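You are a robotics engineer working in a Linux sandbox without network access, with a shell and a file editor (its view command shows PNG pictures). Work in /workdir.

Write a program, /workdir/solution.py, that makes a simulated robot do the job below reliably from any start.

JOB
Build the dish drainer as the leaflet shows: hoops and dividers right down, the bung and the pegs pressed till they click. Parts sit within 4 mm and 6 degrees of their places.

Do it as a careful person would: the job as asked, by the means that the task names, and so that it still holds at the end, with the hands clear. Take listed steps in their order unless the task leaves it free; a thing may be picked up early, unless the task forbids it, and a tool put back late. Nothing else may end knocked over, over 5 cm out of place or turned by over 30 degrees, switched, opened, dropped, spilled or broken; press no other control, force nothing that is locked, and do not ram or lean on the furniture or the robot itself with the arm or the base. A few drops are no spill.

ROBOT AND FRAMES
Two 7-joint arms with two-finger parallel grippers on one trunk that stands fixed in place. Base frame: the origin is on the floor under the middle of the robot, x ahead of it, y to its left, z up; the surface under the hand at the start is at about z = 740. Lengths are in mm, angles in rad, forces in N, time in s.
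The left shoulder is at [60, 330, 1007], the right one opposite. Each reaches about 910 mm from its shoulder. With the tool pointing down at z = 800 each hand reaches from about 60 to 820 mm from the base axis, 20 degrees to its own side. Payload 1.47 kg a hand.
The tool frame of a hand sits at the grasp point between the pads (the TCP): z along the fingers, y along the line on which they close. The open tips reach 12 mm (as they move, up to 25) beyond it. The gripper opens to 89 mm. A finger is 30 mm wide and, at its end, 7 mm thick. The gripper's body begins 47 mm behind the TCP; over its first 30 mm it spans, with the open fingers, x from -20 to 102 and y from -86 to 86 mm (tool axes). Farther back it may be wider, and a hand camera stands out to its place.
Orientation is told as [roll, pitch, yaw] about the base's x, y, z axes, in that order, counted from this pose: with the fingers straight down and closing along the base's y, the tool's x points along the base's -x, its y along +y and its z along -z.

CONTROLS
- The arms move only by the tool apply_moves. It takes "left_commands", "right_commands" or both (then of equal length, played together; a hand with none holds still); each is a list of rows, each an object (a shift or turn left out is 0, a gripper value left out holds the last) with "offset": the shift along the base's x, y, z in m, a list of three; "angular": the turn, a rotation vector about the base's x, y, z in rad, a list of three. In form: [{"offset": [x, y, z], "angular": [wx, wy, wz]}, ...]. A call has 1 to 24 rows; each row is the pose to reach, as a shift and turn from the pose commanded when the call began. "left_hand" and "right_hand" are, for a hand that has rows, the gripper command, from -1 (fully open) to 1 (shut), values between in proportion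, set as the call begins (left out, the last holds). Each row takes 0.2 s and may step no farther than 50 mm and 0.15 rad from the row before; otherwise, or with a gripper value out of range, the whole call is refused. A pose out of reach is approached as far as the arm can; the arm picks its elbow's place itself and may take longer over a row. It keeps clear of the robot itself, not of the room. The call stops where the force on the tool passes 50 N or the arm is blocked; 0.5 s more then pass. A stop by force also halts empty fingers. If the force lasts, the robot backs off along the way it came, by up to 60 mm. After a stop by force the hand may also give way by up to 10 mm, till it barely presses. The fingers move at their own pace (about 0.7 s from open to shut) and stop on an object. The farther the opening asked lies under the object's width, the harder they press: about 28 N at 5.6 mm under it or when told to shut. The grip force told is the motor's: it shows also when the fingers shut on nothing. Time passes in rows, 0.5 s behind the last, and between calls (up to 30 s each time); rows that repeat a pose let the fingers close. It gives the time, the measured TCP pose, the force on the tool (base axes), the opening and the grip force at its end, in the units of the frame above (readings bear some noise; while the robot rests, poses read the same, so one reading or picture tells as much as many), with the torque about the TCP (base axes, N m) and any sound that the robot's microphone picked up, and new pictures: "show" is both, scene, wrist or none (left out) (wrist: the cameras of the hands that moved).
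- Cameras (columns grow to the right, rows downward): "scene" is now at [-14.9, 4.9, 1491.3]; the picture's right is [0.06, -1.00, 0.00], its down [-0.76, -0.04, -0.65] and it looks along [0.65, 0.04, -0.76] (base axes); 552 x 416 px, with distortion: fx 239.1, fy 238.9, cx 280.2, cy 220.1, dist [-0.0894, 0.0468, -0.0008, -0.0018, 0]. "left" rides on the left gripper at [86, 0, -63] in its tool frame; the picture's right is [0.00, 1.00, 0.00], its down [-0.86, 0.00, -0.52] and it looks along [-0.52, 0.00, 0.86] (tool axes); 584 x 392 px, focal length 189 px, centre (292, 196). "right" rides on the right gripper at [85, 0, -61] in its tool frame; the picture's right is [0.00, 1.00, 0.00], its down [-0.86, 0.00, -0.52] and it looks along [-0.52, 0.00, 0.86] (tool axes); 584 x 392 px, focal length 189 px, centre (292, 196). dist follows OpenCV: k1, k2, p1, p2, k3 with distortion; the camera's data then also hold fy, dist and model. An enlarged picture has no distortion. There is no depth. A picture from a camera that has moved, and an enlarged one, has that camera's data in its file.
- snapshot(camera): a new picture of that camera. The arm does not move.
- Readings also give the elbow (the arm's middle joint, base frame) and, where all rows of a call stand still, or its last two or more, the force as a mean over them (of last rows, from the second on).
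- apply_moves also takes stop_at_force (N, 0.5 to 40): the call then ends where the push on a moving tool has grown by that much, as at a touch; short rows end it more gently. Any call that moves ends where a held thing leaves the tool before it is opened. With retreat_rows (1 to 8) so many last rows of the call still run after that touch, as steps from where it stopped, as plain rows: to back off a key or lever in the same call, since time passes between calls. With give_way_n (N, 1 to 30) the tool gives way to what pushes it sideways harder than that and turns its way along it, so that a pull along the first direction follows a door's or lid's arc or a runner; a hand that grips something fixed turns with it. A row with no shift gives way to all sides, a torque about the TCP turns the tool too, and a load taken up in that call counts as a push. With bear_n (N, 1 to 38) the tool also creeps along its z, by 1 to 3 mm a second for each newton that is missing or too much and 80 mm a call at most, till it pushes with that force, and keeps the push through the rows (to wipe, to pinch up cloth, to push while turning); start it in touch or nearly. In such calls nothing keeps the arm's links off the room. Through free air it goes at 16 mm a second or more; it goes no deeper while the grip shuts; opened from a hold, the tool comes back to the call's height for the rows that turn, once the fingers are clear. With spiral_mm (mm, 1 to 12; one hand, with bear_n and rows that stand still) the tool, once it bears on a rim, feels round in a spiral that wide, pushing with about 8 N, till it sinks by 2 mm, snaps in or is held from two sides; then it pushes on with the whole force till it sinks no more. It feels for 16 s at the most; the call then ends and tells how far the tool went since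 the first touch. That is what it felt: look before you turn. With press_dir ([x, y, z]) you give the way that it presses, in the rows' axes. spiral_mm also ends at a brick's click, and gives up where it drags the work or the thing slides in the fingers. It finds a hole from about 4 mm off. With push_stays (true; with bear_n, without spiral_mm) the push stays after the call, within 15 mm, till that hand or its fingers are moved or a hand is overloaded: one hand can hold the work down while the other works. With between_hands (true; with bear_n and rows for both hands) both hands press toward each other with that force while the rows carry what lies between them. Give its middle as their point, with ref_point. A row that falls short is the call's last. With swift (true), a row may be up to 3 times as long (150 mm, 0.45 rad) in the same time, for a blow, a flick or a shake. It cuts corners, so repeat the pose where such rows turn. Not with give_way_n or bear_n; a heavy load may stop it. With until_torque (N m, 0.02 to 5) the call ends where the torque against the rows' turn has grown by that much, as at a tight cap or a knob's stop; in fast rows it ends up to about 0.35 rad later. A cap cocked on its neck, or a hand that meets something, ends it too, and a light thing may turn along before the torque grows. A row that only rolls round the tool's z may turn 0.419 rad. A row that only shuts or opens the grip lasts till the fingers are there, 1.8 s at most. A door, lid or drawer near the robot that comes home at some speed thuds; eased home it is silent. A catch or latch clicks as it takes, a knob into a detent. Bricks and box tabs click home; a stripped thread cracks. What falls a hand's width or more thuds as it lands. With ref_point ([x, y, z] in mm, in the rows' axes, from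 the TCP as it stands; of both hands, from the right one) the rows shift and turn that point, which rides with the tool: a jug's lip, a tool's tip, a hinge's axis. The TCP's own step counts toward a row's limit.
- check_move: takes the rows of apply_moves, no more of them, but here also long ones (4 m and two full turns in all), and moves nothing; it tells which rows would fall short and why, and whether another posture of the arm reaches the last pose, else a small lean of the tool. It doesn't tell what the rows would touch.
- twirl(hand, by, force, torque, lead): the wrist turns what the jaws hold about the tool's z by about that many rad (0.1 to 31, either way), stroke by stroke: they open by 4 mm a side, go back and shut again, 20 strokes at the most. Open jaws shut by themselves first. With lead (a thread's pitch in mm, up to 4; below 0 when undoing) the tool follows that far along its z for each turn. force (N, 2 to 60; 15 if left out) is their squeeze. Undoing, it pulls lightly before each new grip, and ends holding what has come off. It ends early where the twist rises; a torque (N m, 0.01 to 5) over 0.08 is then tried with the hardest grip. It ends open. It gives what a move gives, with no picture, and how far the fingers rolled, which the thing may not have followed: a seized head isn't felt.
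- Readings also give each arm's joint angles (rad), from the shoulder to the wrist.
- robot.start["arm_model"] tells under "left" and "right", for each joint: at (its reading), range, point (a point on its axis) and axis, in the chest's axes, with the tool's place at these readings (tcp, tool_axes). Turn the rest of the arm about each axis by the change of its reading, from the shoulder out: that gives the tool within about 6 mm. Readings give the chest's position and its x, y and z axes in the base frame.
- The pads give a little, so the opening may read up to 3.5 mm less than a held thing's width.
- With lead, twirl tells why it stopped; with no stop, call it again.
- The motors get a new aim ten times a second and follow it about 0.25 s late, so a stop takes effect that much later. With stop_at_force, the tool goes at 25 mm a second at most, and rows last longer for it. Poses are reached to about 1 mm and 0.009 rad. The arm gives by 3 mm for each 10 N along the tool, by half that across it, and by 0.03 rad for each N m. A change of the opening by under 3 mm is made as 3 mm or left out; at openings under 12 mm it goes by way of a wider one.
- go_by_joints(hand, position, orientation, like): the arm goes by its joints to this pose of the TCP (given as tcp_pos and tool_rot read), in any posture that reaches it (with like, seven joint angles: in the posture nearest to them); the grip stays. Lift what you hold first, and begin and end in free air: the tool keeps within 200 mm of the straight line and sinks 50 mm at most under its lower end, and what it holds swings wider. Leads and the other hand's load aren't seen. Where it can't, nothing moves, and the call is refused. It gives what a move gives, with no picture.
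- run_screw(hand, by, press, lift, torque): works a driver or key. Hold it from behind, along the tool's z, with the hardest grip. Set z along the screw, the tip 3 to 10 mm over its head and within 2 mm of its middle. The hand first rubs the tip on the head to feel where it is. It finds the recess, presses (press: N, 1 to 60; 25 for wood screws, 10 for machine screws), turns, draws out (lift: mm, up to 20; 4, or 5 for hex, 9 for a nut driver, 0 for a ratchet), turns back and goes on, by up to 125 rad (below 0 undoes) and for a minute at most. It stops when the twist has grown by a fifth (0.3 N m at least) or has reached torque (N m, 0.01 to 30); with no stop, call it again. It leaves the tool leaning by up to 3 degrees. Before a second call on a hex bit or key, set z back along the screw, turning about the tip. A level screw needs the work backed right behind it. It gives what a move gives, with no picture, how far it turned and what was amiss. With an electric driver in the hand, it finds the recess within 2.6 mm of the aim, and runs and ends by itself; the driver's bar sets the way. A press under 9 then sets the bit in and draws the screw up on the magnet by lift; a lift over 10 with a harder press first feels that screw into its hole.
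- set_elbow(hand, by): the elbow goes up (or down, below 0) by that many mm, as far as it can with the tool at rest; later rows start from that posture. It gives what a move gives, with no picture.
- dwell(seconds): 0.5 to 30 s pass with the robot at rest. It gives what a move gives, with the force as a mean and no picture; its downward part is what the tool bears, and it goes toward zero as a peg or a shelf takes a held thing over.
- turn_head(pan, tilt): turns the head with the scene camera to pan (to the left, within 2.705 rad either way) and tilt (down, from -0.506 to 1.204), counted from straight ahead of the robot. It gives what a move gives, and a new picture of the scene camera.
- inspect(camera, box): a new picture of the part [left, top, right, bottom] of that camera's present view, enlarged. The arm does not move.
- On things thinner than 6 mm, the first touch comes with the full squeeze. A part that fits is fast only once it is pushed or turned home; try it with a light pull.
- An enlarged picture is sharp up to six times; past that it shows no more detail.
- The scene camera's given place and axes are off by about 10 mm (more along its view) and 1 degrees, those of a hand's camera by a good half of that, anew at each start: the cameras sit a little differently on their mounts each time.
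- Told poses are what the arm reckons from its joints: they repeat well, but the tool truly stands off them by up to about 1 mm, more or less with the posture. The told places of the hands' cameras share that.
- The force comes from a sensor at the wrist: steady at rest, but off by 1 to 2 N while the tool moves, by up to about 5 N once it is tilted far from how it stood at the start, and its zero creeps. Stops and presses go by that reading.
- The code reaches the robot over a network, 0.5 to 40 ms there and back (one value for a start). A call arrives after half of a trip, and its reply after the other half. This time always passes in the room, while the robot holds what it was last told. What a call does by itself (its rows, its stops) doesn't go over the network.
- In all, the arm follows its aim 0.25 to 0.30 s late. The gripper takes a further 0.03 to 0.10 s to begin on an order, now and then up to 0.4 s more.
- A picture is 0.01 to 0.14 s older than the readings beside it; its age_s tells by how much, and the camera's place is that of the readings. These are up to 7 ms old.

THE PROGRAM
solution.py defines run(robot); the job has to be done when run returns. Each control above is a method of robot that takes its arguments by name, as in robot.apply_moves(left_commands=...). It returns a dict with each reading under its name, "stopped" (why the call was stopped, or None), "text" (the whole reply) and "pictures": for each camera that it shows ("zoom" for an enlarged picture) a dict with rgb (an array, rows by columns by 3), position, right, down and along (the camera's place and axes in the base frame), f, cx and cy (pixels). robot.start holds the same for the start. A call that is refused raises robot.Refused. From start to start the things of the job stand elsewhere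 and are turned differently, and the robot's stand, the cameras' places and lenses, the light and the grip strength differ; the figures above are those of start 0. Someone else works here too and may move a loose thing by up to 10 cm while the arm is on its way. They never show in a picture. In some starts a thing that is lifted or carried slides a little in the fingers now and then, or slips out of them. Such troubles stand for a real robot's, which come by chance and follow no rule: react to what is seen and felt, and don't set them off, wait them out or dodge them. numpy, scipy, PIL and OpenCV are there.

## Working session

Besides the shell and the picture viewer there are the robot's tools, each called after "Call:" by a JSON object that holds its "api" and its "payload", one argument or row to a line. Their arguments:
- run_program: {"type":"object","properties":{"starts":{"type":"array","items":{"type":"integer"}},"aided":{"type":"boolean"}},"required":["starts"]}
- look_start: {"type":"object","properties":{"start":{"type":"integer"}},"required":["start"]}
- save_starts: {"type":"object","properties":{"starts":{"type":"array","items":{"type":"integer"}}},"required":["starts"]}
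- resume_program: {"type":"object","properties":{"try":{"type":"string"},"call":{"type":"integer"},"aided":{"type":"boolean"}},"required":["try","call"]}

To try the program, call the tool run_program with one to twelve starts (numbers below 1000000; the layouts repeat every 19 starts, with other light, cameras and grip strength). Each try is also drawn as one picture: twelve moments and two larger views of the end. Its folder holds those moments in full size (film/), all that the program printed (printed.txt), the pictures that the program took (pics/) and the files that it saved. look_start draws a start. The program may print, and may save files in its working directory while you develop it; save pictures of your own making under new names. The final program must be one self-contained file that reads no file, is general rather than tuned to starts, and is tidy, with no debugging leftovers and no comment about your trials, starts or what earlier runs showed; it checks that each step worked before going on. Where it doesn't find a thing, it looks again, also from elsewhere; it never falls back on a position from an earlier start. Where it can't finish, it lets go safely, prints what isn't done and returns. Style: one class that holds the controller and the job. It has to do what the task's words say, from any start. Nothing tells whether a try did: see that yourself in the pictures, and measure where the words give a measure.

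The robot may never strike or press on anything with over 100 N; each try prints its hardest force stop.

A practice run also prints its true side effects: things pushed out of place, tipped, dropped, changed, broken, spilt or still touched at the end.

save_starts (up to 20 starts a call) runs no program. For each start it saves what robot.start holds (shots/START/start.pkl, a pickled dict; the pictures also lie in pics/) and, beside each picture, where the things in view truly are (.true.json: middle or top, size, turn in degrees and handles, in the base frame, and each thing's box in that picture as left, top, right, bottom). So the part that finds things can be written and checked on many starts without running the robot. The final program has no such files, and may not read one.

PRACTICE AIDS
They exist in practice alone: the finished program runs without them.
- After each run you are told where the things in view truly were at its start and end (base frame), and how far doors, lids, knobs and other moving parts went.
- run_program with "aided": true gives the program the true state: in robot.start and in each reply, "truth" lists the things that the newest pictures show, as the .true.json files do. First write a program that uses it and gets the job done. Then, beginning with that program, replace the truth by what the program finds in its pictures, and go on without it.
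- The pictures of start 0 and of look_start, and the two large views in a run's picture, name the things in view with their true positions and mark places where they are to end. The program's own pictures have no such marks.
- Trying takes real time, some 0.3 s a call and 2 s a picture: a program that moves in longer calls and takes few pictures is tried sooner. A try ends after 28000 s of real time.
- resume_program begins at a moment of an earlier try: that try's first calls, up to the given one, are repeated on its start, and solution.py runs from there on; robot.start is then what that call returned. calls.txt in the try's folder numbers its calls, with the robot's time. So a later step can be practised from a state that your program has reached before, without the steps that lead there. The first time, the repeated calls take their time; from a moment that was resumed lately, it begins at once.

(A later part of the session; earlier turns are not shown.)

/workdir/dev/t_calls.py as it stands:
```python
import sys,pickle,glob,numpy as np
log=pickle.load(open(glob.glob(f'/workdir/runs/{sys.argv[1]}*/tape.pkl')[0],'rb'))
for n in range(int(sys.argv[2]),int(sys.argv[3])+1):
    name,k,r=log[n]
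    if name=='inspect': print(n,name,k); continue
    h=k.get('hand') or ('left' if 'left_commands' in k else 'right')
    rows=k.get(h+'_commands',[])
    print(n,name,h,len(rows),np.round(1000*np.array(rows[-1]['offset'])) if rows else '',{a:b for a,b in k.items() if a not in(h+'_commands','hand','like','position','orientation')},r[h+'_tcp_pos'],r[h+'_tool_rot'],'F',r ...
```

```bash
cd /workdir/dev; sed -n 431,830p src/c_job.py
```

```text
        attitude = shift(-self.base.pose[:3, 3]) @ self.base.pose
        attitudes = [turn(Z * angle) @ attitude for angle in turns]
        found = [result for centre in centres for result in search(view, maps, group, attitudes, centre, span, 3.0)[:1]]
        _, pose = max(found, key=lambda result: result[0], default=(0, self.base.pose))
        for rider, each in zip(riders, group):
            rider.pose = pose @ each.pose

    def base_in_place(self, view, reach=5.0, least=40):
        """Corrects the base's pose by a little; false, and no change, unless enough edges bear it out."""
        riders = [self.base] + self.fitted()
        poses = [each.pose for each in riders]
        sightings = fit([view], self.base_marks(), [self.base_freedom(3.0)], self.things(), reach)
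        if sum(map(agreeing, sightings)) >= 0.55 * max(sum(seen.shown for seen in sightings), least):
            return True
        for rider, pose in zip(riders, poses):
            rider.pose = pose
        return False

    def follow_base(self, view):
        """Finds the base again, even if it has been moved."""
        if self.base_in_place(view):
            return
        centres = [self.base.pose[:3, 3] + (x, y, 0) for x, y in product((-60, 60), repeat=2)]
        self.search_base(view, centres, 66, np.radians(np.arange(-45, 46, 3)))
        if not self.base_in_place(view, 8.0):
            raise RuntimeError("the base is not to be seen")

    def sight_base(self, view, span, turns):
        """Fits the empty base to a view whose camera may sit well off its told place. None if it doesn't show."""
        reckoned = self.base.pose
        ray = reckoned[:3, 3] - view.pose[:3, 3]
        self.search_base(view, [reckoned[:3, 3] + share * ray for share in (0, -0.045, 0.045)], span, turns)
        loosely = freedom([self.base], self.base.pose, (15, 15, 15, 0.015, 0.015, 0.05))
        seen, = fit([view], [self.base], [loosely], [])
        self.trace("calib", [seen])  # DEV
        shown = support([seen], self.base) > 0.6
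        seen.pose, self.base.pose = self.base.pose, reckoned
        return seen if shown else None

    def find_base(self):
        """Sets the base where the line of sight to it meets the level of its deck."""
        deck = TABLE_LEVEL + BOARD_HEIGHT + BASE_HEIGHT
        self.base = thing("base", shift(WORK_MIDDLE[:2], deck))
        for view in self.wide_views(self.overview()):
            seen = self.sight_base(view, 260, np.radians(np.arange(0, 360, 3)))
            if seen:
                self.base.pose = upright(seen.pose, onto_level(view, project(view, seen.pose[None, :3, 3]), deck)[0])
                return
        raise RuntimeError("the base is not to be seen")

    def calibrate(self):
        """Finds how the cameras truly sit, from views of the base's holes and studs."""
        self.find_base()
        sightings, freedoms = [], []
        for camera in ("left", "right", "scene"):
            own = [self.sight_base(view, 48, np.radians([-4, -2, 0, 2, 4])) for view in self.calibration_views(camera)]
            own = [seen for seen in own if seen]
            if len(own) < (3 if camera in SIDE else 1):
                raise RuntimeError(f"the {camera} camera doesn't see the base well")
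            sigma = (6, 6, 9, 0.012, 0.012, 0.012) if camera in SIDE else (10, 10, 20, 0.02, 0.02, 0.02)
            freedoms.append(freedom([seen.view for seen in own], None, sigma))
            sightings += own
        plays = [freedom([seen.view], None, (0.5, 0.5, 0.5, 0.002, 0.002, 0.002)) for seen in sightings]
        all_free = freedoms + plays + [freedom([self.base], self.base.pose, (30, 30, 3, 0.001, 0.001, 0.05))]
        for slack in (30.0, 3.0, 1.0):
            adjust(sightings, all_free, slack)
        print("plays", [round(float(norm(free.moved[:3])), 1) for free in plays])  # DEV
        if max(norm(free.moved[:3]) for free in plays) > 3.0:
            raise RuntimeError("the views of the base don't agree")
        for free in freedoms:
            camera = free.members[0].camera
            self.mounts[camera] = self.mounts[camera] @ shift(free.moved[:3]) @ turn(free.moved[3:])
        self.calibrated = True

    def calibration_views(self, camera):
        if camera not in SIDE:
            return [self.look(camera, self.base_points(), 25.0)]
        middle = self.base.pose[:3, 3]
        middle = middle - 40 * unit((middle - shoulder(camera)) * (1, 1, 0))
        views = [self.look_from(camera, middle + 145 * Z, heading, tilt, self.base_points())
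                 for heading, tilt in ((-1.7, 0), (0, 0), (1.7, 0), (0, 0.5))]
        self.park(camera)
        return views

    # ------------------------------------------------------------ the loose parts

    def find_parts(self, view, kind):
        """Adds the parts of a kind that stand upright on the board to the loose ones."""
        form = SHAPES[kind]
        maps = {kind: colour_map(view, kind, self.things())}
        level = self.board_level() + form.middle[2]
        solid = cv2.erode(maps[kind], np.ones((2, 2))) > 0.75
        spots = onto_level(view, np.argwhere(solid)[::3, ::-1] + 0.5, level)
        offsets = spots - self.base.pose[:3, 3]
        spots = spots[(abs(offsets[:, 0]) < 290) & (abs(offsets[:, 1]) < 570)]
        size = 0.08 * norm(WORK_MIDDLE - view.pose[:3, 3])
        cells, counts = np.unique(np.floor(spots[:, :2] / size), axis=0, return_counts=True)
        cells = cells[np.argsort(-counts)[:min(24, (counts > 8).sum())]]
        attitudes = [np.eye(4)] if form.round else [turn(Z * angle) for angle in np.radians(np.arange(0, 180, 7.5))]
        group = [thing(kind, shift(-form.middle))]
        results = [result for cell in cells
                   for result in search(view, maps, group, attitudes, np.r_[(cell + 0.5) * size, level], size / 2 + 25)]
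        tried = []
        for _, pose in sorted(results, key=lambda result: -result[0]):
            if not self.missing(kind) or len(tried) > 14:
                break
            near = tried + [middle_of(part) for part in self.things() if part.kind == kind]
            if any(norm(pose[:3, 3] - spot) < 14 for spot in near):
                continue
            tried.append(pose[:3, 3])
            part = thing(kind, pose @ group[0].pose)
            for reach in (8.0, 2.0):
                sightings = fit([view], [part], [resting_freedom(part)], self.things() + stand_under(part), reach)
            print("  cand", kind, round(_, 2), middle_of(part).round(1), round(support(sightings, part), 2))  # DEV
            if support(sightings, part) > 0.65:
                self.loose.append(part)

    def note_fixtures(self):
        """The stands under the hoops and dividers, the board, and the leaflet behind it."""
        if self.missing("hoop") > 2:
            raise RuntimeError("the hoops are not to be seen")

        def along(points):
            x, y, _ = points[points[:, 1].argmax()] - points[points[:, 1].argmin()]
            return turn(Z * np.arctan2(-x, y))

        feet = np.array([part.pose[:3, 3] for part in self.loose if part.kind == "hoop"])
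        in_line = [part.pose[:3, 3] + 170 * along(feet)[:3, 0] for part in self.loose if part.kind == "peg"]
        board = shift(feet.mean(0)) @ along(np.vstack([feet, *in_line])) @ shift(-70, -291, -BOARD_HEIGHT)
        self.ground = [thing(kind, board) for kind in ("board", "table", "walls")]
        self.fixtures = [stand for part in self.loose for stand in stand_under(part)]
        self.fixtures.append(thing("leaflet", board @ shift(185 * X) @ turn(Y * 0.37)))

    def still_there(self, view, part):
        twin = thing(part.kind, part.pose, part.stray)
        seen, = fit([view], [twin], [resting_freedom(twin)], without(self.things(), part), 5.0)
        out_of_sight = seen.shown < 0.15 * seen.total
        return out_of_sight or support([seen], twin) > 0.55 and norm(middle_of(twin) - middle_of(part)) < 8

    def traces_of(self, view, kind):
        """Places over the table where the view shows a kind's colour and no known thing accounts for it."""
        colours, least = colour_map(view, kind, self.things()), 2
        if SHAPES[kind].colour == "dark":
            # Shadows are paler than a dark part, or else narrow.
            colours, least = colours * (view.image.mean(-1) < 0.35), 8
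        spots = patches(view, colours, self.board_level() + 20, least)
        x, y, _ = apply(inverse(self.ground[0].pose), spots).T
        return list(spots[(x > -400) & (x < np.where(abs(y) < 240, 175, 260)) & (abs(y) < 570)])

    def lookout(self, spot):
        """A place over a spot from which to look at it, away from the walls behind the board and to its left."""
        board = self.ground[0].pose
        x, y, _ = apply(inverse(board), spot)
        return apply(board, np.array([min(x, 110), min(y, 470), BOARD_HEIGHT + 165]))

    def make_out(self, hand, kind, spot):
        """Looks at a spot from four sides, and returns the part that lies there in whatever way, or None."""
        around = spot + corners(box(65, 65, (-20, 40)))
        views = [self.look_from(hand, self.lookout(spot), heading, 0.0, around) for heading in (0.0, -1.9, 1.9)]
        self.park(hand)
        views.append(self.look("scene", around))
        form = SHAPES[kind]
        poses = likely_poses(views, [colour_map(view, kind, self.things()) for view in views], form, spot)
        poses += [pose @ shift(form.middle) @ turn(X * np.pi) @ shift(-form.middle) for pose in poses]
        part = thing(kind, poses[0], stray=True)
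        freedoms = [freedom([part], None, (10, 10, 10, 0.3, 0.3, 0.3)),
                    freedom(views[-1:], None, (2, 2, 2, 1e-4, 1e-4, 1e-4))]
        sightings = best_fit(views, [part], freedoms, self.things(), [pose @ inverse(poses[0]) for pose in poses])
        self.trace("stray", sightings, expected=spot)  # DEV
        borne_out = sum(support(sightings, part, view) > 0.5 for view in views)
        return part if support(sightings, part) > 0.55 and borne_out > 1 else None

    def locate(self, overview, kind):
        """Searches for a missing part: round where it was last, where its colour shows, and all over the table."""
        self.trace("locate")  # DEV
        last = self.last_seen.get(kind, WORK_MIDDLE)
        sweep = [apply(self.ground[0].pose, np.array([x, y, 30.0])) for x in (-170, 70) for y in range(-440, 441, 220)]
        spots = sorted(self.traces_of(overview, kind), key=lambda spot: norm(spot - last))[:3]
        spots.insert(sum(norm((spot - last)[:2]) < 200 for spot in spots), last)
        visited, tried = [], []
        for spot in spots + sorted(sweep, key=lambda spot: norm(spot - last)):
            spot = np.r_[spot[:2], self.board_level() + 20]
            if any(norm(spot - other) < 60 for other in visited):
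                continue
            visited.append(spot)
            hand = min(SIDE, key=lambda hand: norm(spot - shoulder(hand)))
            self.fingers(hand, 89)
            view = self.look_from(hand, self.lookout(spot), 0.0, 0.0, spot + corners(box(130, 130, 1)))
            traces = [each for each in self.traces_of(view, kind) if all(norm(each - other) > 40 for other in tried)]
            tried += traces[:1]
            part = self.make_out(hand, kind, traces[0]) if traces else None
            if part:
                self.loose.append(part)
                return True
        return False

    def take_stock(self, overview):
        """Finds the kit as it is laid out."""
        self.loose, in_stands = [], ("peg", "divider", "hoop")
        for view in self.wide_views(overview):
            for kind in in_stands:
                self.find_parts(view, kind)
            if not any(map(self.missing, in_stands)):
                break
        self.note_fixtures()
        for kind in ("caddy", "bung"):
            self.find_parts(overview, kind)

    def survey(self):
        """Finds the base and the loose parts."""
        view = self.overview()
        self.follow_base(view)
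        if self.fixtures:
            for part in [part for part in self.loose if not self.still_there(view, part)]:
                self.forget(part)
        else:
            self.take_stock(view)
        for kind in HANDLING:
            while self.missing(kind) and not self.held:
                if not self.locate(view, kind):
                    break

    # ------------------------------------------------------------ planning

    def shunned(self, poses):
        """An extra cost for tool poses like those of grasps that have failed."""
        return np.array([sum(50 * (norm((pose - failed)[:3, 3]) < 10 and norm(turn_between(failed, pose)) < 0.25)
                             for failed in self.failed_grasps) for pose in poses])

    def setting_costs(self, hand, part, target, tilt):
        """The tool's poses for setting a part at the target each way round, and their costs."""
        way = HANDLING[part.kind]
        poses = [target @ each @ grasp_pose(part.kind, tilt) for each in like_turns(part.kind)]
        points = bulk_of(without(self.things(), part))
        return poses, end_costs(hand, poses, way.hover, way.width + 11, points, target[2, 3]) + 40 * abs(tilt)

    def plan_direct(self, part, target):
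        """The easiest hand and grasp to take an upright part and set it at the target; None if there is none."""
        way, best = HANDLING[part.kind], None
        points = bulk_of(without(self.things(), part))
        gap = way.width + (11 if part.stray else 20) * (1.7 if part.kind == "caddy" else 1)
        for tilt, hand in product(TILTS, SIDE):
            cost = 0.004 * norm(part.pose[:3, 3] - shoulder(hand))
            if part.pose[2, 2] < 0.85 or best and cost + 40 * abs(tilt) > best.cost:
                continue
            grasps = [each @ grasp_pose(part.kind, tilt) for each in like_turns(part.kind)]
            picks = [part.pose @ grasp for grasp in grasps]
            taking = end_costs(hand, picks, way.lift, gap, points, foot_level(part) + 1.5)
            taking += self.shunned(picks) + [0 if slant(pose) < STEEPEST + 0.15 else np.inf for pose in picks]
            if np.isinf(taking).all():
                continue
            sets, setting = self.setting_costs(hand, part, target, tilt)
            wrist = [joint_angles(hand, poses)[0][:, 6] for poses in (picks, sets)]
            costs = cost + taking[:, None] + setting + abs(wrist[0][:, None] - wrist[1])
            if costs.min() < (best.cost if best else np.inf):
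                best = Item(cost=costs.min(), hand=hand, part=part, pinch=way.pinch, gap=gap, overlap=5.0, up=Z,
                            lift=way.lift, grasp=grasps[costs.min(1).argmin()], then=None)
                best.tilt = tilt  # DEV
        return best

    def takings(self, part):
        """All ways in which a hand can pick up a part that lies anyhow, the best first."""
        near = [each for each in self.things() if norm(middle_of(each) - middle_of(part)) < 420]
        around, found = without(near, part) + self.ground, []
        for hold, spare in product(PINCHES[part.kind], (13, 7)):
            gap = min(hold.width + spare, 89)
            fingers = np.r_[skin(gripper_boxes(gap)[:4], 5.0), skin(gripper_boxes(hold.width)[:2], 5.0)]
            body = skin(gripper_boxes(gap)[4:], 10.0)
            for attitude in approaches(part, hold):
                for overlap in (12.0, 7.0, 4.5, 2.0):
                    pose = shift(1.5 * Z) @ part.pose @ grasp_at(hold, attitude, overlap)
                    if room_among(around, apply(pose, fingers)) > 0.5:
                        break
                else:
                    continue
                for grasp in (grasp_at(hold, attitude, overlap) @ turn(Z * angle) for angle in (0, np.pi)):
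                    pose = part.pose @ grasp
                    room = min([room_among(around, apply(shift(Z * rise) @ pose, points))
                                for rise, points in ((0, body), (15, fingers), (25, body), (35, fingers), (50, body))]
                               + [clearance(grasp, gripper_boxes(gap)[6:], part.shape.skin)])
                    cost = 40 * slant(pose) + 60 / overlap + 60 / max(room, 0.1) + self.shunned([pose])[0]
                    cost += abs(hold.aside) / 2 + 3 * (13 - spare)
                    found += [Item(cost=cost + reach_costs(hand, [pose], 45)[0], hand=hand, part=part, pinch=hold,
                                   gap=gap, overlap=overlap, up=part.pose[2, :3], lift=45, grasp=grasp)
                              for hand in SIDE if room > 1.5]
        return sorted((each for each in found if np.isfinite(each.cost)), key=lambda each: each.cost)

    def meeting_pose(self, taking, grasp, setting):
        """The part's pose in the air at which the one hand can hand it to the other; None if there is none."""
        middle = shift(self.free_spot(taking.part) + 150 * Z)
        poses = middle @ ATTITUDES @ shift(-taking.part.shape.middle)
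        sides = [(taking.hand, taking.grasp, shift(Z * taking.lift) @ taking.part.pose @ taking.grasp),
                 (OTHER[taking.hand], grasp, shift(Z * 100) @ setting)]
        merits = np.zeros(len(poses))
        for hand, local, _ in sides:
            pointing = (poses @ local)[:, :3, 2]
            inward = -SIDE[hand] * pointing[:, 1]
            fit_for_it = (inward > 0.42) & (pointing[:, 2] < -0.1)
            poses, merits = poses[fit_for_it], (merits + np.minimum(inward, 0.65) - pointing[:, 2] / 2)[fit_for_it]
        for hand, local, _ in sides:
            ease = np.minimum(*(joint_angles(hand, poses @ local @ shift(-Z * back))[1] for back in (0, 140)))
            poses, merits = poses[ease > 0.1], (merits + np.minimum(ease, 0.5))[ease > 0.1]
        points = bulk_of(without(self.things(), taking.part))
        for pose in poses[np.argsort(-merits)[:10]]:
            if all(clearance(pose @ local, gripper_boxes(60), points) > 20
                   and joint_angles(hand, glide(hand, pose @ local, end))[1].min() > -0.05
                   for hand, local, end in sides):
                return pose
        return None

    def handover_grasps(self, hand, part, target):
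        """The grasps by its top with which a hand can set a part, each with the tool's pose for that and its cost."""
        turns = like_turns(part.kind)[::3 if part.shape.round else 1]
        settings = [(tilt, *self.setting_costs(hand, part, target, tilt)) for tilt in TILTS]
        return [(each @ grasp_pose(part.kind, tilt), sets[costs.argmin()], costs.min())
                for (tilt, sets, costs), each in product(settings, turns) if np.isfinite(costs.min())]

    def plan_handover(self, part, target, takings):
        """One hand picks the part up, and the other takes it over by its top; None if that can't be done."""
        width = HANDLING[part.kind].width
        taker = np.r_[gripper_boxes(width + 18), gripper_boxes(width + 18) - 25 * Z, gripper_boxes(width)[:2]]
        grasps = {hand: self.handover_grasps(OTHER[hand], part, target) for hand in SIDE}
        for first in range(0, 240, 30):
            options = []
            for taking in takings[first:first + 30]:
                tips = np.r_[gripper_boxes(taking.gap)[:2], gripper_boxes(taking.pinch.width)[:2]]
                giver = apply(taking.grasp, np.r_[skin(tips, 5.0), skin(gripper_boxes(taking.gap)[2:], 12.0)])
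                for grasp, setting, cost in grasps[taking.hand]:
                    room = clearance(grasp, taker, giver)
                    if room > 3:
                        options.append((taking.cost + cost + 200 / room, taking, grasp, setting))
            for cost, taking, grasp, setting in sorted(options, key=lambda option: option[0])[:150]:
                meeting = self.meeting_pose(taking, grasp, setting)
                if meeting is not None:
                    return Item(**dict(vars(taking), cost=cost, then=lambda: self.hand_over(meeting, grasp)))
        return None

    def resting_pose(self, hand, part, grasp, gap):
        """The most useful pose in which a part held so can be laid on the bare table, and its cost."""
        solid = np.concatenate(part.shape.solids)
        points, spot = bulk_of(without(self.things(), part)), self.free_spot(part)
        ups = [min((apply(each, rest) for each in like_turns(part.kind)), key=lambda up: up @ grasp[:3, 2])
               for rest in RESTS[part.kind]]
        for rank, up in enumerate(ups + [-grasp[:3, 2]]):
            attitude = turn(swing(up, Z)) @ shift(-part.shape.middle)
            place = shift(spot - Z * apply(attitude, solid)[:, 2].min())
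            poses = [place @ turn(Z * angle) @ attitude for angle in np.arange(24) * np.pi / 12]
            if slant(poses[0] @ grasp) < STEEPEST + 0.1:
                floor = spot[2] - 4 if rank < len(ups) else -np.inf
                costs = end_costs(hand, [pose @ grasp for pose in poses], 90, gap, points, floor)
                costs += [norm(turn_between(part.pose, pose)) for pose in poses]
                if np.isfinite(costs.min()):
                    return poses[costs.argmin()], costs.min() + 200 * rank
        return None, np.inf

    def plan_move(self, takings):
        """A hand picks the part up and lays it where, and as, it is easier to get at."""
        plans = [Item(**dict(vars(taking), then=self.lay_down)) for taking in takings[:150]]
        for plan in plans:
            plan.cost += self.resting_pose(plan.hand, plan.part, plan.grasp, plan.gap)[1]
        return min((plan for plan in plans if np.isfinite(plan.cost)), key=lambda plan: plan.cost, default=None)

    def ranked_seats(self, kind):
        """The open seats, those farthest from the loose parts first."""
        places = [part.pose[1, 3] for part in self.loose if part.kind == kind]
        store = shoulder("left" if np.mean(places) > self.base.pose[1, 3] else "right")
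        return sorted(self.open_seats(kind), key=lambda seat: -norm(self.seat_pose(seat)[:3, 3] - store))

    def choose(self, parts):
        """The next seat and the plan that most easily fills it with one of the parts; None for what there isn't."""
        seats_left = [(seat, self.seat_pose(seat)) for seat in self.ranked_seats(parts[0].kind)]
        for seat, target in seats_left:
            plans = [plan for plan in (self.plan_direct(part, target) for part in parts) if plan]
            if plans:
                return seat, min(plans, key=lambda plan: plan.cost + 0.04 * norm((plan.part.pose - target)[:3, 3]))
        for part in parts:
            tries = sum(norm(failed[:3, 3] - middle_of(part)) < 80 for failed in self.failed_grasps)
            takings = [] if part.stray and tries > 1 else self.takings(part)
            for seat, target in seats_left:
                plan = self.plan_handover(part, target, takings)
                if plan:
                    return seat, plan
            plan = self.plan_move(takings)
            if plan:
                return None, plan
        return None, None

    def setting_pose(self, seat):
        """The easiest way round for the held part in its seat."""
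        hand, part, way = self.held.hand, self.held.part, HANDLING[self.held.part.kind]
        targets = [self.seat_pose(seat) @ each for each in like_turns(part.kind)]
        poses = [target @ inverse(self.held.in_hand) for target in targets]
        points, floor = bulk_of(self.things()), targets[0][2, 3]
        costs = end_costs(hand, poses, way.hover, way.width + 11, points, floor, strict=False)
        costs += abs(joint_angles(hand, poses)[0][:, 6] - joint_angles(hand, self.tool(hand))[0][0, 6])
        if np.isinf(costs).all():
            self.held.seat = None
            raise RuntimeError(f"the {part.kind} can't be set as it is held")
        return targets[costs.argmin()]
```

```bash
cd /workdir/dev; sed -n 831,1230p src/c_job.py
```

```text
    # ------------------------------------------------------------ taking a part and letting it go

    def two_views(self, hand, near, wide, margin=15.0):
        """Views by the hand's camera and the scene camera, and the play between the two."""
        views = [self.look(hand, near, margin), self.look("scene", wide, margin)]
        play = 0.7 + 0.01 * max(0.0, norm(near.mean(0) - self.base.pose[:3, 3]) - 150)
        return views, freedom(views[1:], None, (play, play, play, 1e-4, 1e-4, 1e-4))

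    def grip(self, hand, part, hold):
        """Closes the fingers on a part. Returns how it is held, or None if they missed it."""
        self.fingers(hand, 0)
        self.trace("grip", hand=hand)  # DEV
        if abs(self.gap(hand) + 1 - hold.width) > 2.4:
            return None
        in_hand = squared_up(hold, inverse(self.tool(hand)) @ part.pose)
        return Item(hand=hand, part=part, pinch=hold, in_hand=in_hand, seat=None, tries=0)

    def pick(self, plan):
        hand, part = plan.hand, plan.part

        def over(height):
            return part.pose @ shift(plan.up * height) @ plan.grasp

        self.fingers(hand, plan.gap)
        self.approach(hand, over(plan.lift))
        views, play = self.two_views(hand, bulk_of([part]), bulk_of([part]))
        expected = middle_of(part)  # DEV
        sightings = fit(views, [part], [resting_freedom(part), play], self.things(), 4.0 if part.stray else 8.0)
        self.trace("look", sightings, expected=expected)  # DEV
        if support(sightings, part, None if part.stray else views[0]) < 0.5:
            self.failed_grasps += [over(0)] * part.stray
            self.forget(part)
            raise RuntimeError(f"the {part.kind} is not where it was")
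        self.move(hand, over(plan.lift - 12))
        if plan.overlap >= 5:
            reached = self.feel(hand, over(0), 5.0) < 3
        else:
            # A flat part is taken just over the surface; the fingertips stand out farther as they close.
            reached = self.feel(hand, over(-5), 4.0) < 4.5 + plan.overlap
            self.move(hand, shift(Z * (finger_reach(plan.pinch.width) - finger_reach(plan.gap))) @ self.tool(hand))
        self.held = self.grip(hand, part, plan.pinch) if reached else None
        self.forget(part)
        rise = part.pose[:3, :3] @ plan.up * plan.lift
        if not self.held or self.feel(hand, shift(rise) @ self.tool(hand), 15.0) > 15:
            self.failed_grasps.append(over(0))
            self.let_go(hand, plan.gap, rise)
            raise RuntimeError(f"the fingers can't take the {part.kind} this way")

    def let_go(self, hand, gap, rise):
        self.held = None
        self.fingers(hand, gap)
        self.move(hand, within_reach(hand, shift(rise) @ self.tool(hand)))

    def lay_down(self):
        """Lays the held part on the bare table."""
        hand, part, gap = self.held.hand, self.held.part, min(self.held.pinch.width + 13, 89)
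        grasp = inverse(self.held.in_hand)
        self.park(OTHER[hand])
        pose = self.resting_pose(hand, part, grasp, gap)[0]
        if pose is None:
            raise RuntimeError(f"there is no place to lay the {part.kind} down")
        self.travel(hand, shift(90 * Z) @ pose @ grasp)
        self.feel(hand, shift(-8 * Z) @ pose @ grasp, 4.0)
        self.trace("laid", hand=hand)  # DEV
        self.let_go(hand, gap, 45 * Z)
        self.forget(part)

    def touch(self, hands, spot, depth, points, way=0 * Z):
        """Feels down to a spot with shut fingertips that have room to go on that way. Returns the hand, or None."""
        poses = [tool_pose(spot + 4 * Z, heading, tilt) @ shift(-Z * finger_reach(0))
                 for tilt in TILTS[:6] for heading in np.arange(24) * np.pi / 12]
        costs = np.array([end_costs(hand, poses, 20, 0, points, spot[2] - 10)
                          + end_costs(hand, shift(way) @ poses, 20, 0, points, spot[2] - 10)
                          + [80 * slant(pose) + 4 * norm(turn_between(self.tool(hand), pose)) for pose in poses]
                          for hand in hands])
        if np.isinf(costs).all():
            return None
        hand, pose = hands[costs.min(1).argmin()], poses[costs.min(0).argmin()]
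        self.fingers(hand, 0)
        self.approach(hand, shift(Z * 20) @ pose)
        self.feel(hand, shift(-Z * depth) @ pose, 5.0)
        return hand

    def shove(self, part):
        """Pushes a part that can't be taken where it lies to where there is more room."""
        own, points, middle = bulk_of([part]), bulk_of(without(self.things(), part)), middle_of(part)
        points = points[points[:, 2] > foot_level(part) + 3]
        inward = unit((self.free_spot(part) - middle) * (1, 1, 0))

        def merit(way):
            return 8 * way @ inward + sum(clearance(shift(way * length) @ part.pose, part.shape.boxes, points)
                                          for length in (10, 25, 50))

        for way in sorted((apply(turn(Z * k * np.pi / 12), inward) for k in range(24)), key=merit, reverse=True):
            in_line = own[abs((own - middle) @ np.cross(Z, way)) < 15]
            behind = np.r_[(middle + way * (((in_line - middle) @ way).min() - 18))[:2], foot_level(part)]
            hand = self.touch(list(SIDE), behind, 9, points, 70 * way)
            if hand:
                self.move(hand, shift(Z) @ self.tool(hand))
                self.feel(hand, shift(70 * way) @ self.tool(hand), 7.0)
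                self.trace("shoved", hand=hand, miss=shift(way))  # DEV
                self.move(hand, shift(25 * Z - 4 * way) @ self.tool(hand))
                break
        self.forget(part)
        self.failed_grasps = []

    def measure_held(self, views, freedoms, marks, roll):
        """Finds how the held part, which may have slid in the fingers, now lies in them."""
        hand, part = self.held.hand, self.held.part
        pads = self.tool(hand) @ shift(apply(self.held.in_hand, self.held.pinch.point))
        freedoms = [freedom([part], pads, (3, 0.4, 3, roll, 0.03, min(roll, 0.012)))] + freedoms
        slides = [shift(x, 0, z) @ turn(Y * angle) for x, z, angle in product((0, -8, 8), (0, 8), (0, -0.12, 0.12))]
        best_fit(views, [part], freedoms[:1], self.things(), [pads @ slide @ inverse(pads) for slide in slides])
        sightings = fit(views, [part] + marks, freedoms, self.things(), 2.5)
        self.trace("aim", sightings, freedoms=freedoms[1:], miss=inverse(pads) @ part.pose @ inverse(self.held.in_hand) @ inverse(self.tool(hand)) @ pads)  # DEV
        if support(sightings, part) < 0.55:
            raise RuntimeError(f"the {part.kind} is not where it was gripped")
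        self.held.in_hand = inverse(self.tool(hand)) @ part.pose

    def hand_over(self, meeting, grasp):
        """Brings the held part to the meeting pose, where the other hand takes it with that grasp."""
        giver, part, way = self.held, self.held.part, HANDLING[self.held.part.kind]
        hand = OTHER[giver.hand]
        self.travel(giver.hand, meeting @ inverse(giver.in_hand))
        self.fingers(hand, way.width + 18)
        self.swing_over(hand, part.pose @ grasp @ shift(-140 * Z))
        self.move(hand, part.pose @ grasp @ shift(-140 * Z))
        try:
            self.move(hand, part.pose @ grasp @ shift(-50 * Z))
            views, play = self.two_views(hand, bulk_of([part]), bulk_of([part]), 25.0)
            self.measure_held(views, [play], [], 0.08)
            self.move(hand, part.pose @ grasp @ shift(-35 * Z))
            taker = self.feel(hand, part.pose @ grasp, 5.0) < 3 and self.grip(hand, part, way.pinch)
            if not taker:
                raise RuntimeError(f"the {hand} hand can't take the {part.kind} over")
            self.held, hand = taker, giver.hand
        finally:
            holding = giver.pinch if hand == giver.hand else way.pinch
            self.fingers(hand, min(holding.width + 13, 89))
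            self.move(hand, self.tool(hand) @ shift(-140 * Z))
            self.park(hand)

    # ------------------------------------------------------------ setting a part

    def aim(self, seat):
        """Measures the seat and the held part in the same pictures."""
        hand, part, way = self.held.hand, self.held.part, HANDLING[self.held.part.kind]
        spot = apply(self.seat_pose(seat), corners(box(45, 45, (0, 15))) + Z * (way.entry - 15))
        carriers = self.fitted("caddy") if part.kind == "divider" else []
        own = bulk_of([part] + carriers)
        views, play = self.two_views(hand, np.r_[own, spot], np.r_[own, self.base_points()], 22.0)
        freedoms, others = [self.base_freedom(2.0), play], self.things() + [part]
        fit(views, self.base_marks(), freedoms, others, 6.0)
        for caddy in carriers:
            pocket = next(self.seat_pose(each) for each in self.seats if each.part is caddy)
            caddy.pose = nearest_seating(pocket, caddy)
            freedoms.append(freedom([caddy], caddy.pose, (1.5, 1.5, 0.02, 1e-4, 1e-4, 0.02)))
            nudges = [caddy.pose @ shift(y * Y) @ inverse(caddy.pose) for y in (0, -1.2, 1.2)]
            best_fit(views, carriers, freedoms[-1:], others, nudges, 1.5)
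        roll = {"hoop": 0.04, "caddy": 1e-4}.get(part.kind, 0.012)
        self.measure_held(views, freedoms, self.base_marks() + carriers, roll)

    def tool_over(self, seat, height):
        """The tool's pose that holds the part in line with its seat, that high above it."""
        return nearest_seating(self.seat_pose(seat), self.held.part) @ shift(Z * height) @ inverse(self.held.in_hand)

    def height_over(self, seat, part):
        return apply(inverse(self.seat_pose(seat)), part.pose[:3, 3])[2]

    def line_up(self, seat, offset=(0, 0)):
        """Brings the part's foot just over the mouth of its seat, or that far beside it."""
        hand, part, entry = self.held.hand, self.held.part, HANDLING[self.held.part.kind].entry
        aside = self.seat_pose(seat)[:3, :2] @ offset
        self.move(hand, shift(aside) @ self.tool_over(seat, entry + 2))
        for _ in range(2):
            miss = (self.seat_pose(seat)[:3, 3] + aside - part.pose[:3, 3]) * (1, 1, 0)
            self.trace("line", miss=shift(miss))  # DEV
            if norm(miss) < 0.7:
                break
            self.command(hand, [{"offset": (miss / 1000).tolist()}])

    def find_pocket(self, seat):
        """Tries round the aim till the held caddy enters its pocket, with touches too light to tip it in the grip."""
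        hand, part = self.held.hand, self.held.part
        for offset in 1.7 * np.array([(0, 0), (0, -1), (0, 1), (-1, 0), (1, 0), (-1, -1), (1, 1), (-1, 1), (1, -1),
                                      (0, -2), (0, 2)]):
            self.line_up(seat, offset)
            self.feel(hand, shift(Z * (5 - self.height_over(seat, part))) @ self.tool(hand), 4.0, pace=1.0)
            self.trace("grope", hand=hand, height=self.height_over(seat, part))  # DEV
            if self.height_over(seat, part) < 8.5:
                return True
        return False

    def bear(self, hand, force, **options):
        """Presses straight down with a force, giving way to the sides unless told otherwise."""
        self.command(hand, [STILL] * 8, bear_n=force, press_dir=[0.0, 0.0, -1.0], **(options or {"give_way_n": 2.0}))
        self.trace("press", hand=hand)  # DEV

    def press(self, hand, limit, depth):
        """Pushes straight down ever harder, till a click, a force limit or a depth is reached, and eases off.

        The arm bends under the load. Each step makes up for that, or the part would be pushed askew and jam.
        """
        start, rest, aim = self.tool(hand), self.force(hand), np.zeros(6)
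        for step in range(16, -1, -1):
            load = self.force(hand) - rest
            at = np.r_[(self.tool(hand) - start)[:3, 3], turn_between(start, self.tool(hand))]
            done = self.clicked or load[2] > limit or at[2] < -depth or not step
            if done:
                change = at - aim
            elif load[2] < 6:
                change = np.r_[-2.5 * Z, 0 * Z]
            else:
                bend = aim - at + np.r_[load[:2] / 5, np.zeros(4)]
                change = at * (0.5, 0.5, 1, 0, 0, 0) + bend * (1 + min(5 / load[2], 0.6)) - aim
            aim += change
            shares = np.linspace(0, 1, int(norm(change) / 10) + 2)[1:]
            stopped = self.command(hand, [{"offset": (change[:3] * share / 1000).tolist(),
                                           "angular": (change[3:] * share).tolist()} for share in shares])
            self.trace("press", hand=hand, miss=shift(aim[:3]) @ turn(turn_between(start, self.tool(hand))))  # DEV
            if done or stopped:
                return

    def sink(self, seat):
        """Presses the held part lightly for as long as it sinks."""
        hand, part = self.held.hand, self.held.part
        for _ in range(4):
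            before = self.height_over(seat, part)
            self.bear(hand, 11.0)
            height = self.height_over(seat, part)
            if before - height < 0.7 or height < HANDLING[part.kind].engaged and self.force(hand)[2] > 7:
                break
        self.bear(hand, 2.0)

    def lower(self, seat, with_spiral):
        """Lowers the held part into its seat as far as it goes under a light press."""
        hand, part, way = self.held.hand, self.held.part, HANDLING[self.held.part.kind]
        if part.kind != "caddy":
            self.line_up(seat)
        elif not self.find_pocket(seat):
            return
        self.feel(hand, shift(-Z * (self.height_over(seat, part) + 2.5)) @ self.tool(hand), 5.0)
        self.trace("down", hand=hand, height=self.height_over(seat, part))  # DEV
        if with_spiral and self.height_over(seat, part) > way.entry - 4:
            self.bear(hand, 12.0, spiral_mm=3.0)
        if not way.clicks or self.height_over(seat, part) > way.engaged:
            self.sink(seat)

    def insert(self, seat):
        hand, part, way = self.held.hand, self.held.part, HANDLING[self.held.part.kind]
        self.clicked = False
        for attempt in range(3):
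            self.aim(seat)
            self.lower(seat, with_spiral=attempt > 0)
            height = self.height_over(seat, part)
            self.trace("down", hand=hand, height=height)  # DEV
            if height < way.engaged:
                if way.clicks and not self.clicked:
                    self.press(hand, 36.0, height + 3)
                return
            self.feel(hand, shift(Z * (way.hover - height)) @ self.tool(hand), 15.0)
        raise RuntimeError(f"the {part.kind} doesn't go into its place")

    def stands_in(self, seat, part):
        """Whether a part stands in line in a seat, though maybe not right down."""
        error = inverse(nearest_seating(self.seat_pose(seat), part)) @ part.pose
        askew, deep = (0.07, 4) if part.kind == "caddy" else (0.15, HANDLING[part.kind].entry - 2)
        aside = norm(apply(error, part.shape.middle)[:2])
        return aside < 4.5 and norm(turn_between(np.eye(4), error)) < askew and error[2, 3] < deep

    def stands_proud(self, hand, seat, part):
        """How far the part, now let go, stands over its seat."""
        own = bulk_of([part])
        views, play = self.two_views(hand, own, np.r_[own, self.base_points()])
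        part.pose = nearest_seating(self.seat_pose(seat), part)
        freedoms = [freedom([part], part.pose, (1.5, 1.5, 4, 0.03, 0.03, 0.03)), self.base_freedom(2.0), play]
        nudges = [part.pose @ way @ inverse(part.pose) for way in mishaps(part.kind)]
        sightings = best_fit(views, [part] + self.base_marks(), freedoms, self.things(), nudges)
        self.trace("check", sightings, miss=inverse(nearest_seating(self.seat_pose(seat), part)) @ part.pose)  # DEV
        if support(sightings, part) < 0.5:
            raise RuntimeError(f"the {part.kind} is not to be seen in its place")
        if not self.stands_in(seat, part):
            self.loose.append(thing(part.kind, part.pose, stray=True))
            raise RuntimeError(f"the {part.kind} doesn't sit in its place")
        return self.height_over(seat, part)

    def thumb(self, hand, part, proud):
        """Presses on the part's top with the shut fingertips."""
        if not self.touch([hand], apply(part.pose, Z * part.shape.height), 10 + proud, bulk_of(self.things())):
            raise RuntimeError(f"the fingertips can't get at the {part.kind}")
        self.press(hand, 40.0 if HANDLING[part.kind].clicks else 12.0, proud + 3)
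        self.move(hand, shift(Z * 25) @ self.tool(hand))
        self.fingers(hand, 40)

    def finish(self, hand, seat, part):
        """Checks the part that was let go, and presses it again if it isn't home."""
        self.forget(part)
        for attempt in range(4):
            proud = self.stands_proud(hand, seat, part)
            if HANDLING[part.kind].clicks:
                home = self.clicked or attempt and proud < 1.2
            else:
                home = proud < 2.5 or part.kind == "caddy"
            if home:
                seat.part = thing(part.kind, nearest_seating(self.seat_pose(seat), part))
                return
            if attempt < 3:
                self.thumb(hand, part, proud)
        raise RuntimeError(f"the {part.kind} doesn't go right down")

    def settle(self, seat, part):
        """Sees a part home that was found standing in a seat."""
        way = HANDLING[part.kind]
        options = [(cost, hand, pose) for hand, tilt in product(SIDE, TILTS)
                   for pose, cost in zip(*self.setting_costs(hand, part, self.seat_pose(seat), tilt))]
        cost, hand, pose = min(options, key=lambda option: option[0])
        if np.isinf(cost):
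            raise RuntimeError(f"no hand can get at the {part.kind}")
        self.fingers(hand, way.width + 11)
        self.approach(hand, shift(Z * (way.lift + self.height_over(seat, part))) @ pose)
        self.clicked = False
        self.finish(hand, seat, part)

    def fetch(self, kind):
        """Brings a loose part into a hand, held so that it can be set. A stray one may be in the way, so it is first."""
        parts = [part for part in self.loose if part.kind == kind]
        if not parts:
            raise RuntimeError(f"no loose {kind} is to be seen")
        parts = [part for part in parts if part.stray][:1] or parts
        seat, plan = self.choose(parts)
        if not plan and parts[0].stray:
            self.shove(parts[0])
        if not plan:
            raise RuntimeError(f"no hand could take a {kind} as it lay")
        self.trace("plan", plan=plan)  # DEV
        self.pick(plan)
        if plan.then:
            plan.then()
        if not self.held:
            raise RuntimeError(f"the {kind} had to be laid down for a better grip")
        self.held.seat = seat

    def mount(self, kind):
        """Brings one part of a kind from where it lies into its place."""
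        if not self.held:
            for seat, part in product(self.open_seats(kind), self.loose):
                if part.kind == kind and self.stands_in(seat, part):
                    return self.settle(seat, part)
            self.fetch(kind)
        hand, part, seat, way = self.held.hand, self.held.part, self.held.seat, HANDLING[kind]
        if not self.base_in_place(self.look("scene", self.base_points()), least=0):
            raise RuntimeError("the base is not where it was")
        self.travel(hand, self.setting_pose(seat) @ shift(Z * way.hover) @ inverse(self.held.in_hand))
        self.insert(seat)
        self.let_go(hand, way.width + 11, way.lift * Z)
        return self.finish(hand, seat, part)

    def work(self):
        """Looks how things stand and does all that is left."""
        if self.held:
            self.held.tries += 1
            if self.held.tries > 2 or not self.held.seat:
                self.lay_down()
        if not self.calibrated:
            self.calibrate()
        self.survey()
        self.trace("survey")  # DEV
        for kind in HANDLING:
            while self.open_seats(kind):
                self.mount(kind)
        self.park(*SIDE)

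    def withdraw(self):
        """Lays down what is held and takes the hands clear."""
        for step in [self.lay_down] * bool(self.held) + [lambda: self.park(*SIDE)]:
            try:
                step()
            except (RuntimeError, self.robot.Refused) as trouble:
                print(f"While withdrawing: {trouble}.")

    def build(self):
        for _ in range(SETBACKS):
            try:
                self.work()
                print("The drainer is built.")
                return
            except (RuntimeError, self.robot.Refused) as trouble:
                print(f"Setback: {trouble}.")
        self.withdraw()
        print("Not done:", ", ".join(seat.kind for seat in self.seats if not seat.part) or "taking the hands clear")


def run(robot):
    DrainerJob(robot).build()
```

```bash
cd /workdir/dev; bash tr.sh 025_start48 0 60; python3 t_calls.py 025_start48 1 14; cat ../runs/025_start48/printed.txt | tail -30; cat tr.sh; cat resume.py; cat x_drop.py; cat build.py; cat devtail.py
```

```text
7 t736 shoved miss [-1. -0.1 0. ] [0. 0. 0.] p [525.8 350.2 785.8] F [0.7 0.6 -0.1] gap 0.0 g 23.2 
Setback: no hand could take a divider as it lay
13 t742 locate
27 t767 stray l:div 124/130 l:div 132/134 l:div 125/136 s:div 144/146 at [486.5 347.7 761.8] d [-6.4 -2.9 -9.3] up [-3. -100. -1.] foot 751.3 TRUE [487. 347. 763.] tilt 91
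33 t780 shoved miss [-1. -0.1 0. ] [0. 0. 0.] p [525.4 350.9 785.8] F [-0.3 0.9 1. ] gap 0.0 g 22.7 
Setback: no hand could take a divider as it lay
39 t786 locate
53 t812 stray l:div 123/129 l:div 133/133 l:div 129/137 s:div 143/147 at [485.7 348.2 761.3] d [-6.2 -2.6 -9.7] up [-1. -100. 0] foot 750.9 TRUE [486. 348. 763.] tilt 90
59 t826 shoved miss [-1. 0.2 0. ] [0. 0. 0.] p [525.3 341.3 785.9] F [1. 0.9 0.1] gap 0.0 g 22.4 
Setback: no hand could take a divider as it lay
1 dwell right 0  {'seconds': 0.5} [220.3, -384.7, 1110.2] [-0.002, -0.002, 3.138] F [0.2, -0.5, 0.3] gap 65.2  
2 apply_moves left 1 [0. 0. 0.] {'left_hand': 1.0} [220.3, 385.3, 1110.0] [0.0, -0.002, -3.14] F [-0.3, 0.4, 0.9] gap 0.0  
3 go_by_joints left 0  {} [528.8, 351.0, 990.3] [0.0, 0.0, -1.574] F [-0.5, 0.2, 0.9] gap 0.0  
4 apply_moves left 11 [  -0.    0. -192.] {} [528.3, 351.6, 798.5] [0.003, 0.0, -1.566] F [-0.5, 0.5, 0.8] gap 0.0  
5 apply_moves left 6 [  0.  -0. -29.] {'stop_at_force': 5.0} [529.8, 351.5, 784.4] [0.002, 0.0, -1.567] F [-0.5, 0.5, 0.8] gap 0.0 stopped in row 6 (left hand): the force on the tool changed  
6 apply_moves left 1 [0. 0. 1.] {} [528.2, 351.4, 785.2] [0.002, 0.0, -1.567] F [-0.9, 0.7, 0.6] gap 0.0  
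7 apply_moves left 14 [-70.  -6.   0.] {'stop_at_force': 7.0} [525.8, 350.2, 785.8] [0.003, 0.0, -1.567] F [0.7, 0.6, -0.1] gap 0.0 stopped in row 3 (left hand): the force on the tool changed  
8 apply_moves left 1 [ 4.  0. 25.] {} [529.0, 350.9, 810.1] [0.002, 0.0, -1.567] F [-0.3, 0.6, 0.8] gap 0.0  
9 apply_moves left 9 [  0.   0. 180.] {} [529.3, 350.5, 990.2] [-0.002, 0.0, -1.567] F [-0.4, 0.8, 0.9] gap 0.0  
10 go_by_joints left 0  {} [220.0, 384.9, 1109.4] [-0.002, 0.002, -3.138] F [-0.5, 0.5, 0.7] gap 0.0  
11 inspect {'camera': 'scene', 'box': [82, 153, 265, 291]}
12 inspect {'camera': 'scene', 'box': [192, 153, 375, 291]}
13 inspect {'camera': 'scene', 'box': [302, 153, 486, 291]}
14 apply_moves left 1 [0. 0. 0.] {'left_hand': -1.0} [220.3, 385.0, 1109.6] [-0.002, 0.0, -3.141] F [-0.5, 0.7, 1.0] gap 88.7  
Setback: no hand could take a divider as it lay
Setback: no hand could take a divider as it lay
Setback: no hand could take a divider as it lay
Setback: no hand could take a divider as it lay
Setback: no hand could take a divider as it lay
calls 112 real 173 cpu 18
#!/bin/bash
# tr.sh RUN from to [width]
awk -v a=$2 -v b=$3 '($1+0>=a && $1+0<=b && $2 ~ /^t/ && $3!="calib") || (/^Setback|STOP/ && last>=a && last<=b) {print} $2 ~ /^t/ {last=$1+0}' /workdir/runs/$1*/trace.txt | sed 's/\[ */[/g; s/  */ /g; s/-0\. /0 /g; s/-0\.\]/0]/g; s/; the commanded pose.*//' | cut -c1-${4:-190}
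# resume.py RUN STATE 'code using job' [extra file]: builds a dev solution that resumes from a saved state
import sys,glob,pickle,subprocess,base64,zlib
b=open(glob.glob(f'/workdir/runs/{sys.argv[1]}*/state{int(sys.argv[2]):03d}.pkl')[0],'rb').read()
subprocess.run(['python3','/workdir/dev/build.py'])
with open('/workdir/solution.py','a') as f:
    for x in sys.argv[4:]: f.write(open(x).read()+'\n')
    f.write(f'''import base64,zlib
def _go(job):
    job.ground=[thing(k,job.ground[0].pose) for k in("board","table","walls")]
    def until(kind,n=8):
        have=len(job.fitted(kind))
        for _ in range(n):
            try:
                if _:
                    if job.held:
                        job.held.tries+=1
                        if job.held.tries>2 or not job.held.seat: job.lay_down()
                    job.survey()
                job.mount(kind)
                if len(job.fitted(kind))>have: print('DONE',kind); return
            except RuntimeError as e: print('Setback:',e)
    {sys.argv[3]}
RESUME=(zlib.decompress(base64.b64decode({base64.b64encode(zlib.compress(b))!r})),_go)
''')
DROPS=globals().get('DROPS',{'bung':[0],'hoop':[-1],'caddy':[0],'divider':[-1],'peg':[-1,-1]})
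_command=DrainerJob.command
def command(self,hand,rows,**k):
    if not hasattr(self,'drops'):
        self.rng=np.random.default_rng(int(abs(self.robot.start['right_tcp_pos'][0]*1000+self.robot.start['pictures']['scene']['position'][0]*77777)))
        n={'bung':1,'hoop':5,'caddy':1,'divider':2,'peg':4}
        self.drops={kind:set(self.rng.choice(n[kind],len(v),replace=False).tolist()) for kind,v in DROPS.items()}
    h=self.held
    if h and h.seat and h.hand==hand and len(rows)>6 and not k and len(self.fitted(h.part.kind)) in self.drops.get(h.part.kind,()):
        self.drops[h.part.kind].discard(len(self.fitted(h.part.kind)))
        r=int(self.rng.integers(1,min(len(rows)-3,13))); start=self.tool(hand)
        _command(self,hand,rows[:r]); now=self.tool(hand)
        poses=[shift(start[:3,3]+1000*np.array(q['offset']))@turn(q['angular'])@shift(-start[:3,3])@start for q in rows[r:r+2]]
        rr=[{"offset":((p[:3,3]-now[:3,3])/1000).tolist(),"angular":turn_between(now,p).tolist()} for p in poses]
        self.robot.apply_moves(**{f'{hand}_commands':rr,f'{hand}_hand':float(np.clip(1-2*(h.pinch.width+self.rng.uniform(5,12))/89,-1,1))})
        print(f'DROP {h.part.kind} call {self.robot.n} row {r}/{len(rows)} at {now[:3,3].round()}')
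        return _command(self,hand,[STILL]*3,**{f'{hand}_hand':1.0})
    return _command(self,hand,rows,**k)
DrainerJob.command=command
_work=DrainerJob.work
def work(self):
    done=len(self.fitted()); self.stuck=getattr(self,'stuck',0)+1 if done==getattr(self,'done',-1) else 0; self.done=done
    if self.stuck>=6:
        seat=next(s for s in self.seats if not s.part); print('SKIP',seat.kind); self.stuck=0
        if self.held: self.let_go(self.held.hand,89,40*Z)
        self.seats=[s for s in self.seats if s is not seat and not (seat.kind=='caddy' and s.kind=='divider')]
        strays=[p for p in self.loose if p.kind==seat.kind and p.stray]
        self.loose=without(self.loose,*strays); self.fixtures+=strays
        if seat.kind=='caddy': self.fixtures+=[p for p in self.loose if p.kind=='divider']; self.loose=[p for p in self.loose if p.kind!='divider']
    _work(self)
DrainerJob.work=work
SETBACKS=40
import sys,re
src=''.join(open('/workdir/dev/src/'+f).read() for f in ('a_geometry.py','b_vision.py','c_job.py'))
open('/workdir/dev/sol.py','w').write(src)
if len(sys.argv)>1 and sys.argv[1]=='final':
    out=''.join(l for l in src.splitlines(True) if '# DEV' not in l)
else:
    out=src+open('/workdir/dev/devtail.py').read()+''.join(a+'\n' for a in sys.argv[1:])
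open('/workdir/solution.py','w').write(out)


# ================================================================ development only
import pickle, time, traceback, copy
np.set_printoptions(precision=1, suppress=True, linewidth=200)
RESUME=None; STOP_AFTER=None
def overlay(sightings):
    ims=[]
    views=[]
    for s in sightings:
        if not among(s.view,views): views.append(s.view)
    for v in views:
        im=np.ascontiguousarray((np.clip(v.image/1.15,0,1)**0.8*255).astype('u1')[...,::-1])
        for s in sightings:
            if s.view is not v: continue
            P,N=outline(v,[apply(s.part.pose,q) for q in s.part.shape.solids],5)
            for u in project(v,P): cv2.circle(im,(int(np.clip(u[0],-9,9999)),int(np.clip(u[1],-9,9999))),0,(255,128,0),-1)
            if len(s.edges):
                e,n=misfit(s)[:2]
                for u,g in zip(s.edges,abs(e)<.3+2.5*n): cv2.circle(im,(int(u[0]),int(u[1])),1,(0,255,0) if g else (0,0,255),-1)
        ims.append(im)
    h=max(i.shape[0] for i in ims)
    return np.hstack([np.pad(i,((0,h-i.shape[0]),(0,0),(0,0))) for i in ims])
class Tap:
    def __init__(s,robot): s.r=robot; s.start=robot.start; s.Refused=robot.Refused; s.log=[('start',{},s.pack(robot.start))]; s.n=0; s.dir="."; s.verbose=0; s.truth=[]
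    def pack(s,r):
        r=dict(r); r['pictures']={k:dict(p,rgb=cv2.imencode('.png',p['rgb'])[1]) for k,p in (r.get('pictures') or {}).items()}; return r
    def __getattr__(s,name):
        def call(**k):
            r=getattr(s.r,name)(**k); s.n+=1; s.log.append((name,k,s.pack(r)))
            if r.get('truth'): s.truth=r['truth']['things'] if isinstance(r['truth'],dict) else r['truth']
            if name not in('inspect','snapshot'):
                if r.get('heard') and 'snap' not in str(r['heard']): print('  HEARD',s.n,r['heard'])
                if r['stopped'] and 'as much as was asked' not in r['stopped']: print('  STOP',s.n,r['stopped'][:150])
            return r
        return call
LINES=[]
def trace(self,tag,sightings=None,**k):
    n=getattr(self.robot,'n',0); out=[f'{n} t{self.reading["time_s"]:.0f} {tag}']
    if sightings:
        cv2.imwrite(f'{getattr(self.robot,"dir",".")}/v{n:03d}_{tag}.jpg',overlay(sightings))
        out.append(' '.join(f'{s.view.camera[0]}:{s.part.kind[:3]} {agreeing(s)}/{s.shown}' for s in sightings if s.part is sightings[0].part or s.part.kind in('base','caddy')))
    if 'expected' in k: p=sightings[0].part; out.append(f'at {middle_of(p)} d {middle_of(p)-k["expected"]} up {(p.pose[:3,2]*100).round()}'+(f' foot {foot_level(p):.1f}' if p.stray else ''))
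    if tag=='stray' or tag=='look' and sightings[0].part.stray:
        p=sightings[0].part; T=[t for t in getattr(self.robot,'truth',[]) if p.kind in t['name'].split()[-1]]
        if T: t=min(T,key=lambda t:norm(np.array(t['centre'])-middle_of(p))); out.append(f'TRUE {np.array(t["centre"])} tilt {t.get("tilt")}')
    if 'freedoms' in k: out+= [f'{f.moved[:3]}{np.degrees(f.moved[3:])}' if f.frame is not None else f'{f.moved[:3]}' for f in k['freedoms']]
    if 'miss' in k: out.append(f'miss {k["miss"][:3,3]} {np.degrees(turn_between(np.eye(4),k["miss"]))}')
    if 'height' in k: out.append(f'h {k["height"]:.1f}')
    if 'plan' in k:
        p=k['plan']; q=joint_angles(p.hand,[p.part.pose@p.grasp])[0]
        out.append(f'{p.part.kind} {p.hand} tilt {np.degrees(slant(p.part.pose@p.grasp)):.0f} cost {p.cost:.0f} q4 {q[0,3]:.2f} q7 {q[0,6]:.1f}'+(f' {p.then.__name__} pinch {p.pinch.point} w {p.pinch.width} overlap {p.overlap}' if p.then else ''))
    if 'hand' in k:
        h=k['hand']
        out.append(f'p {self.tool(h)[:3,3]} F {self.force(h)} gap {self.gap(h)} g {self.reading[h+"_gripper_force"]} {self.reading.get("heard") or ""}')
    if tag=='survey':
        out.append(f'base {self.base.pose[:3,3]} {np.degrees(np.arctan2(*self.base.pose[1::-1,0])):.1f}')
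        out.append(' '.join(f'{p.kind[:3]}{middle_of(p).round().astype(int)}' for p in self.loose if p.kind in('bung','caddy') or p.pose[2,2]<.95)+f' n{len(self.loose)}')
    if tag in('survey','plan','locate'):
        pickle.dump({k:v for k,v in self.__dict__.items() if k not in('robot',)},open(f'{getattr(self.robot,"dir",".")}/state{n:03d}.pkl','wb'))
    LINES.append(' '.join(out))
    if getattr(self.robot,'verbose',0): print(LINES[-1])
DrainerJob.trace=trace
_print=print
def print(*a):
    t=' '.join(map(str,a)); LINES.append(t)
    if not t.startswith(('  cand','plays')): _print(t)
def run(robot):
    tap=Tap(robot); t0=time.time()
    try:
        if RESUME:
            job=DrainerJob.__new__(DrainerJob); job.__dict__.update(pickle.loads(RESUME[0])); job.robot=tap
            for t in job.things(): t.shape=SHAPES[t.kind]
            job.reading=tap.dwell(seconds=0.5); RESUME[1](job)
        else:
            DrainerJob(tap).build()
    except Exception: print(traceback.format_exc()[-900:])
    print('calls',tap.n,'real',round(time.time()-t0),'cpu',round(time.process_time()))
    pickle.dump(tap.log,open('tape.pkl','wb')); open('trace.txt','w').write('\n'.join(LINES)+'\n')
```

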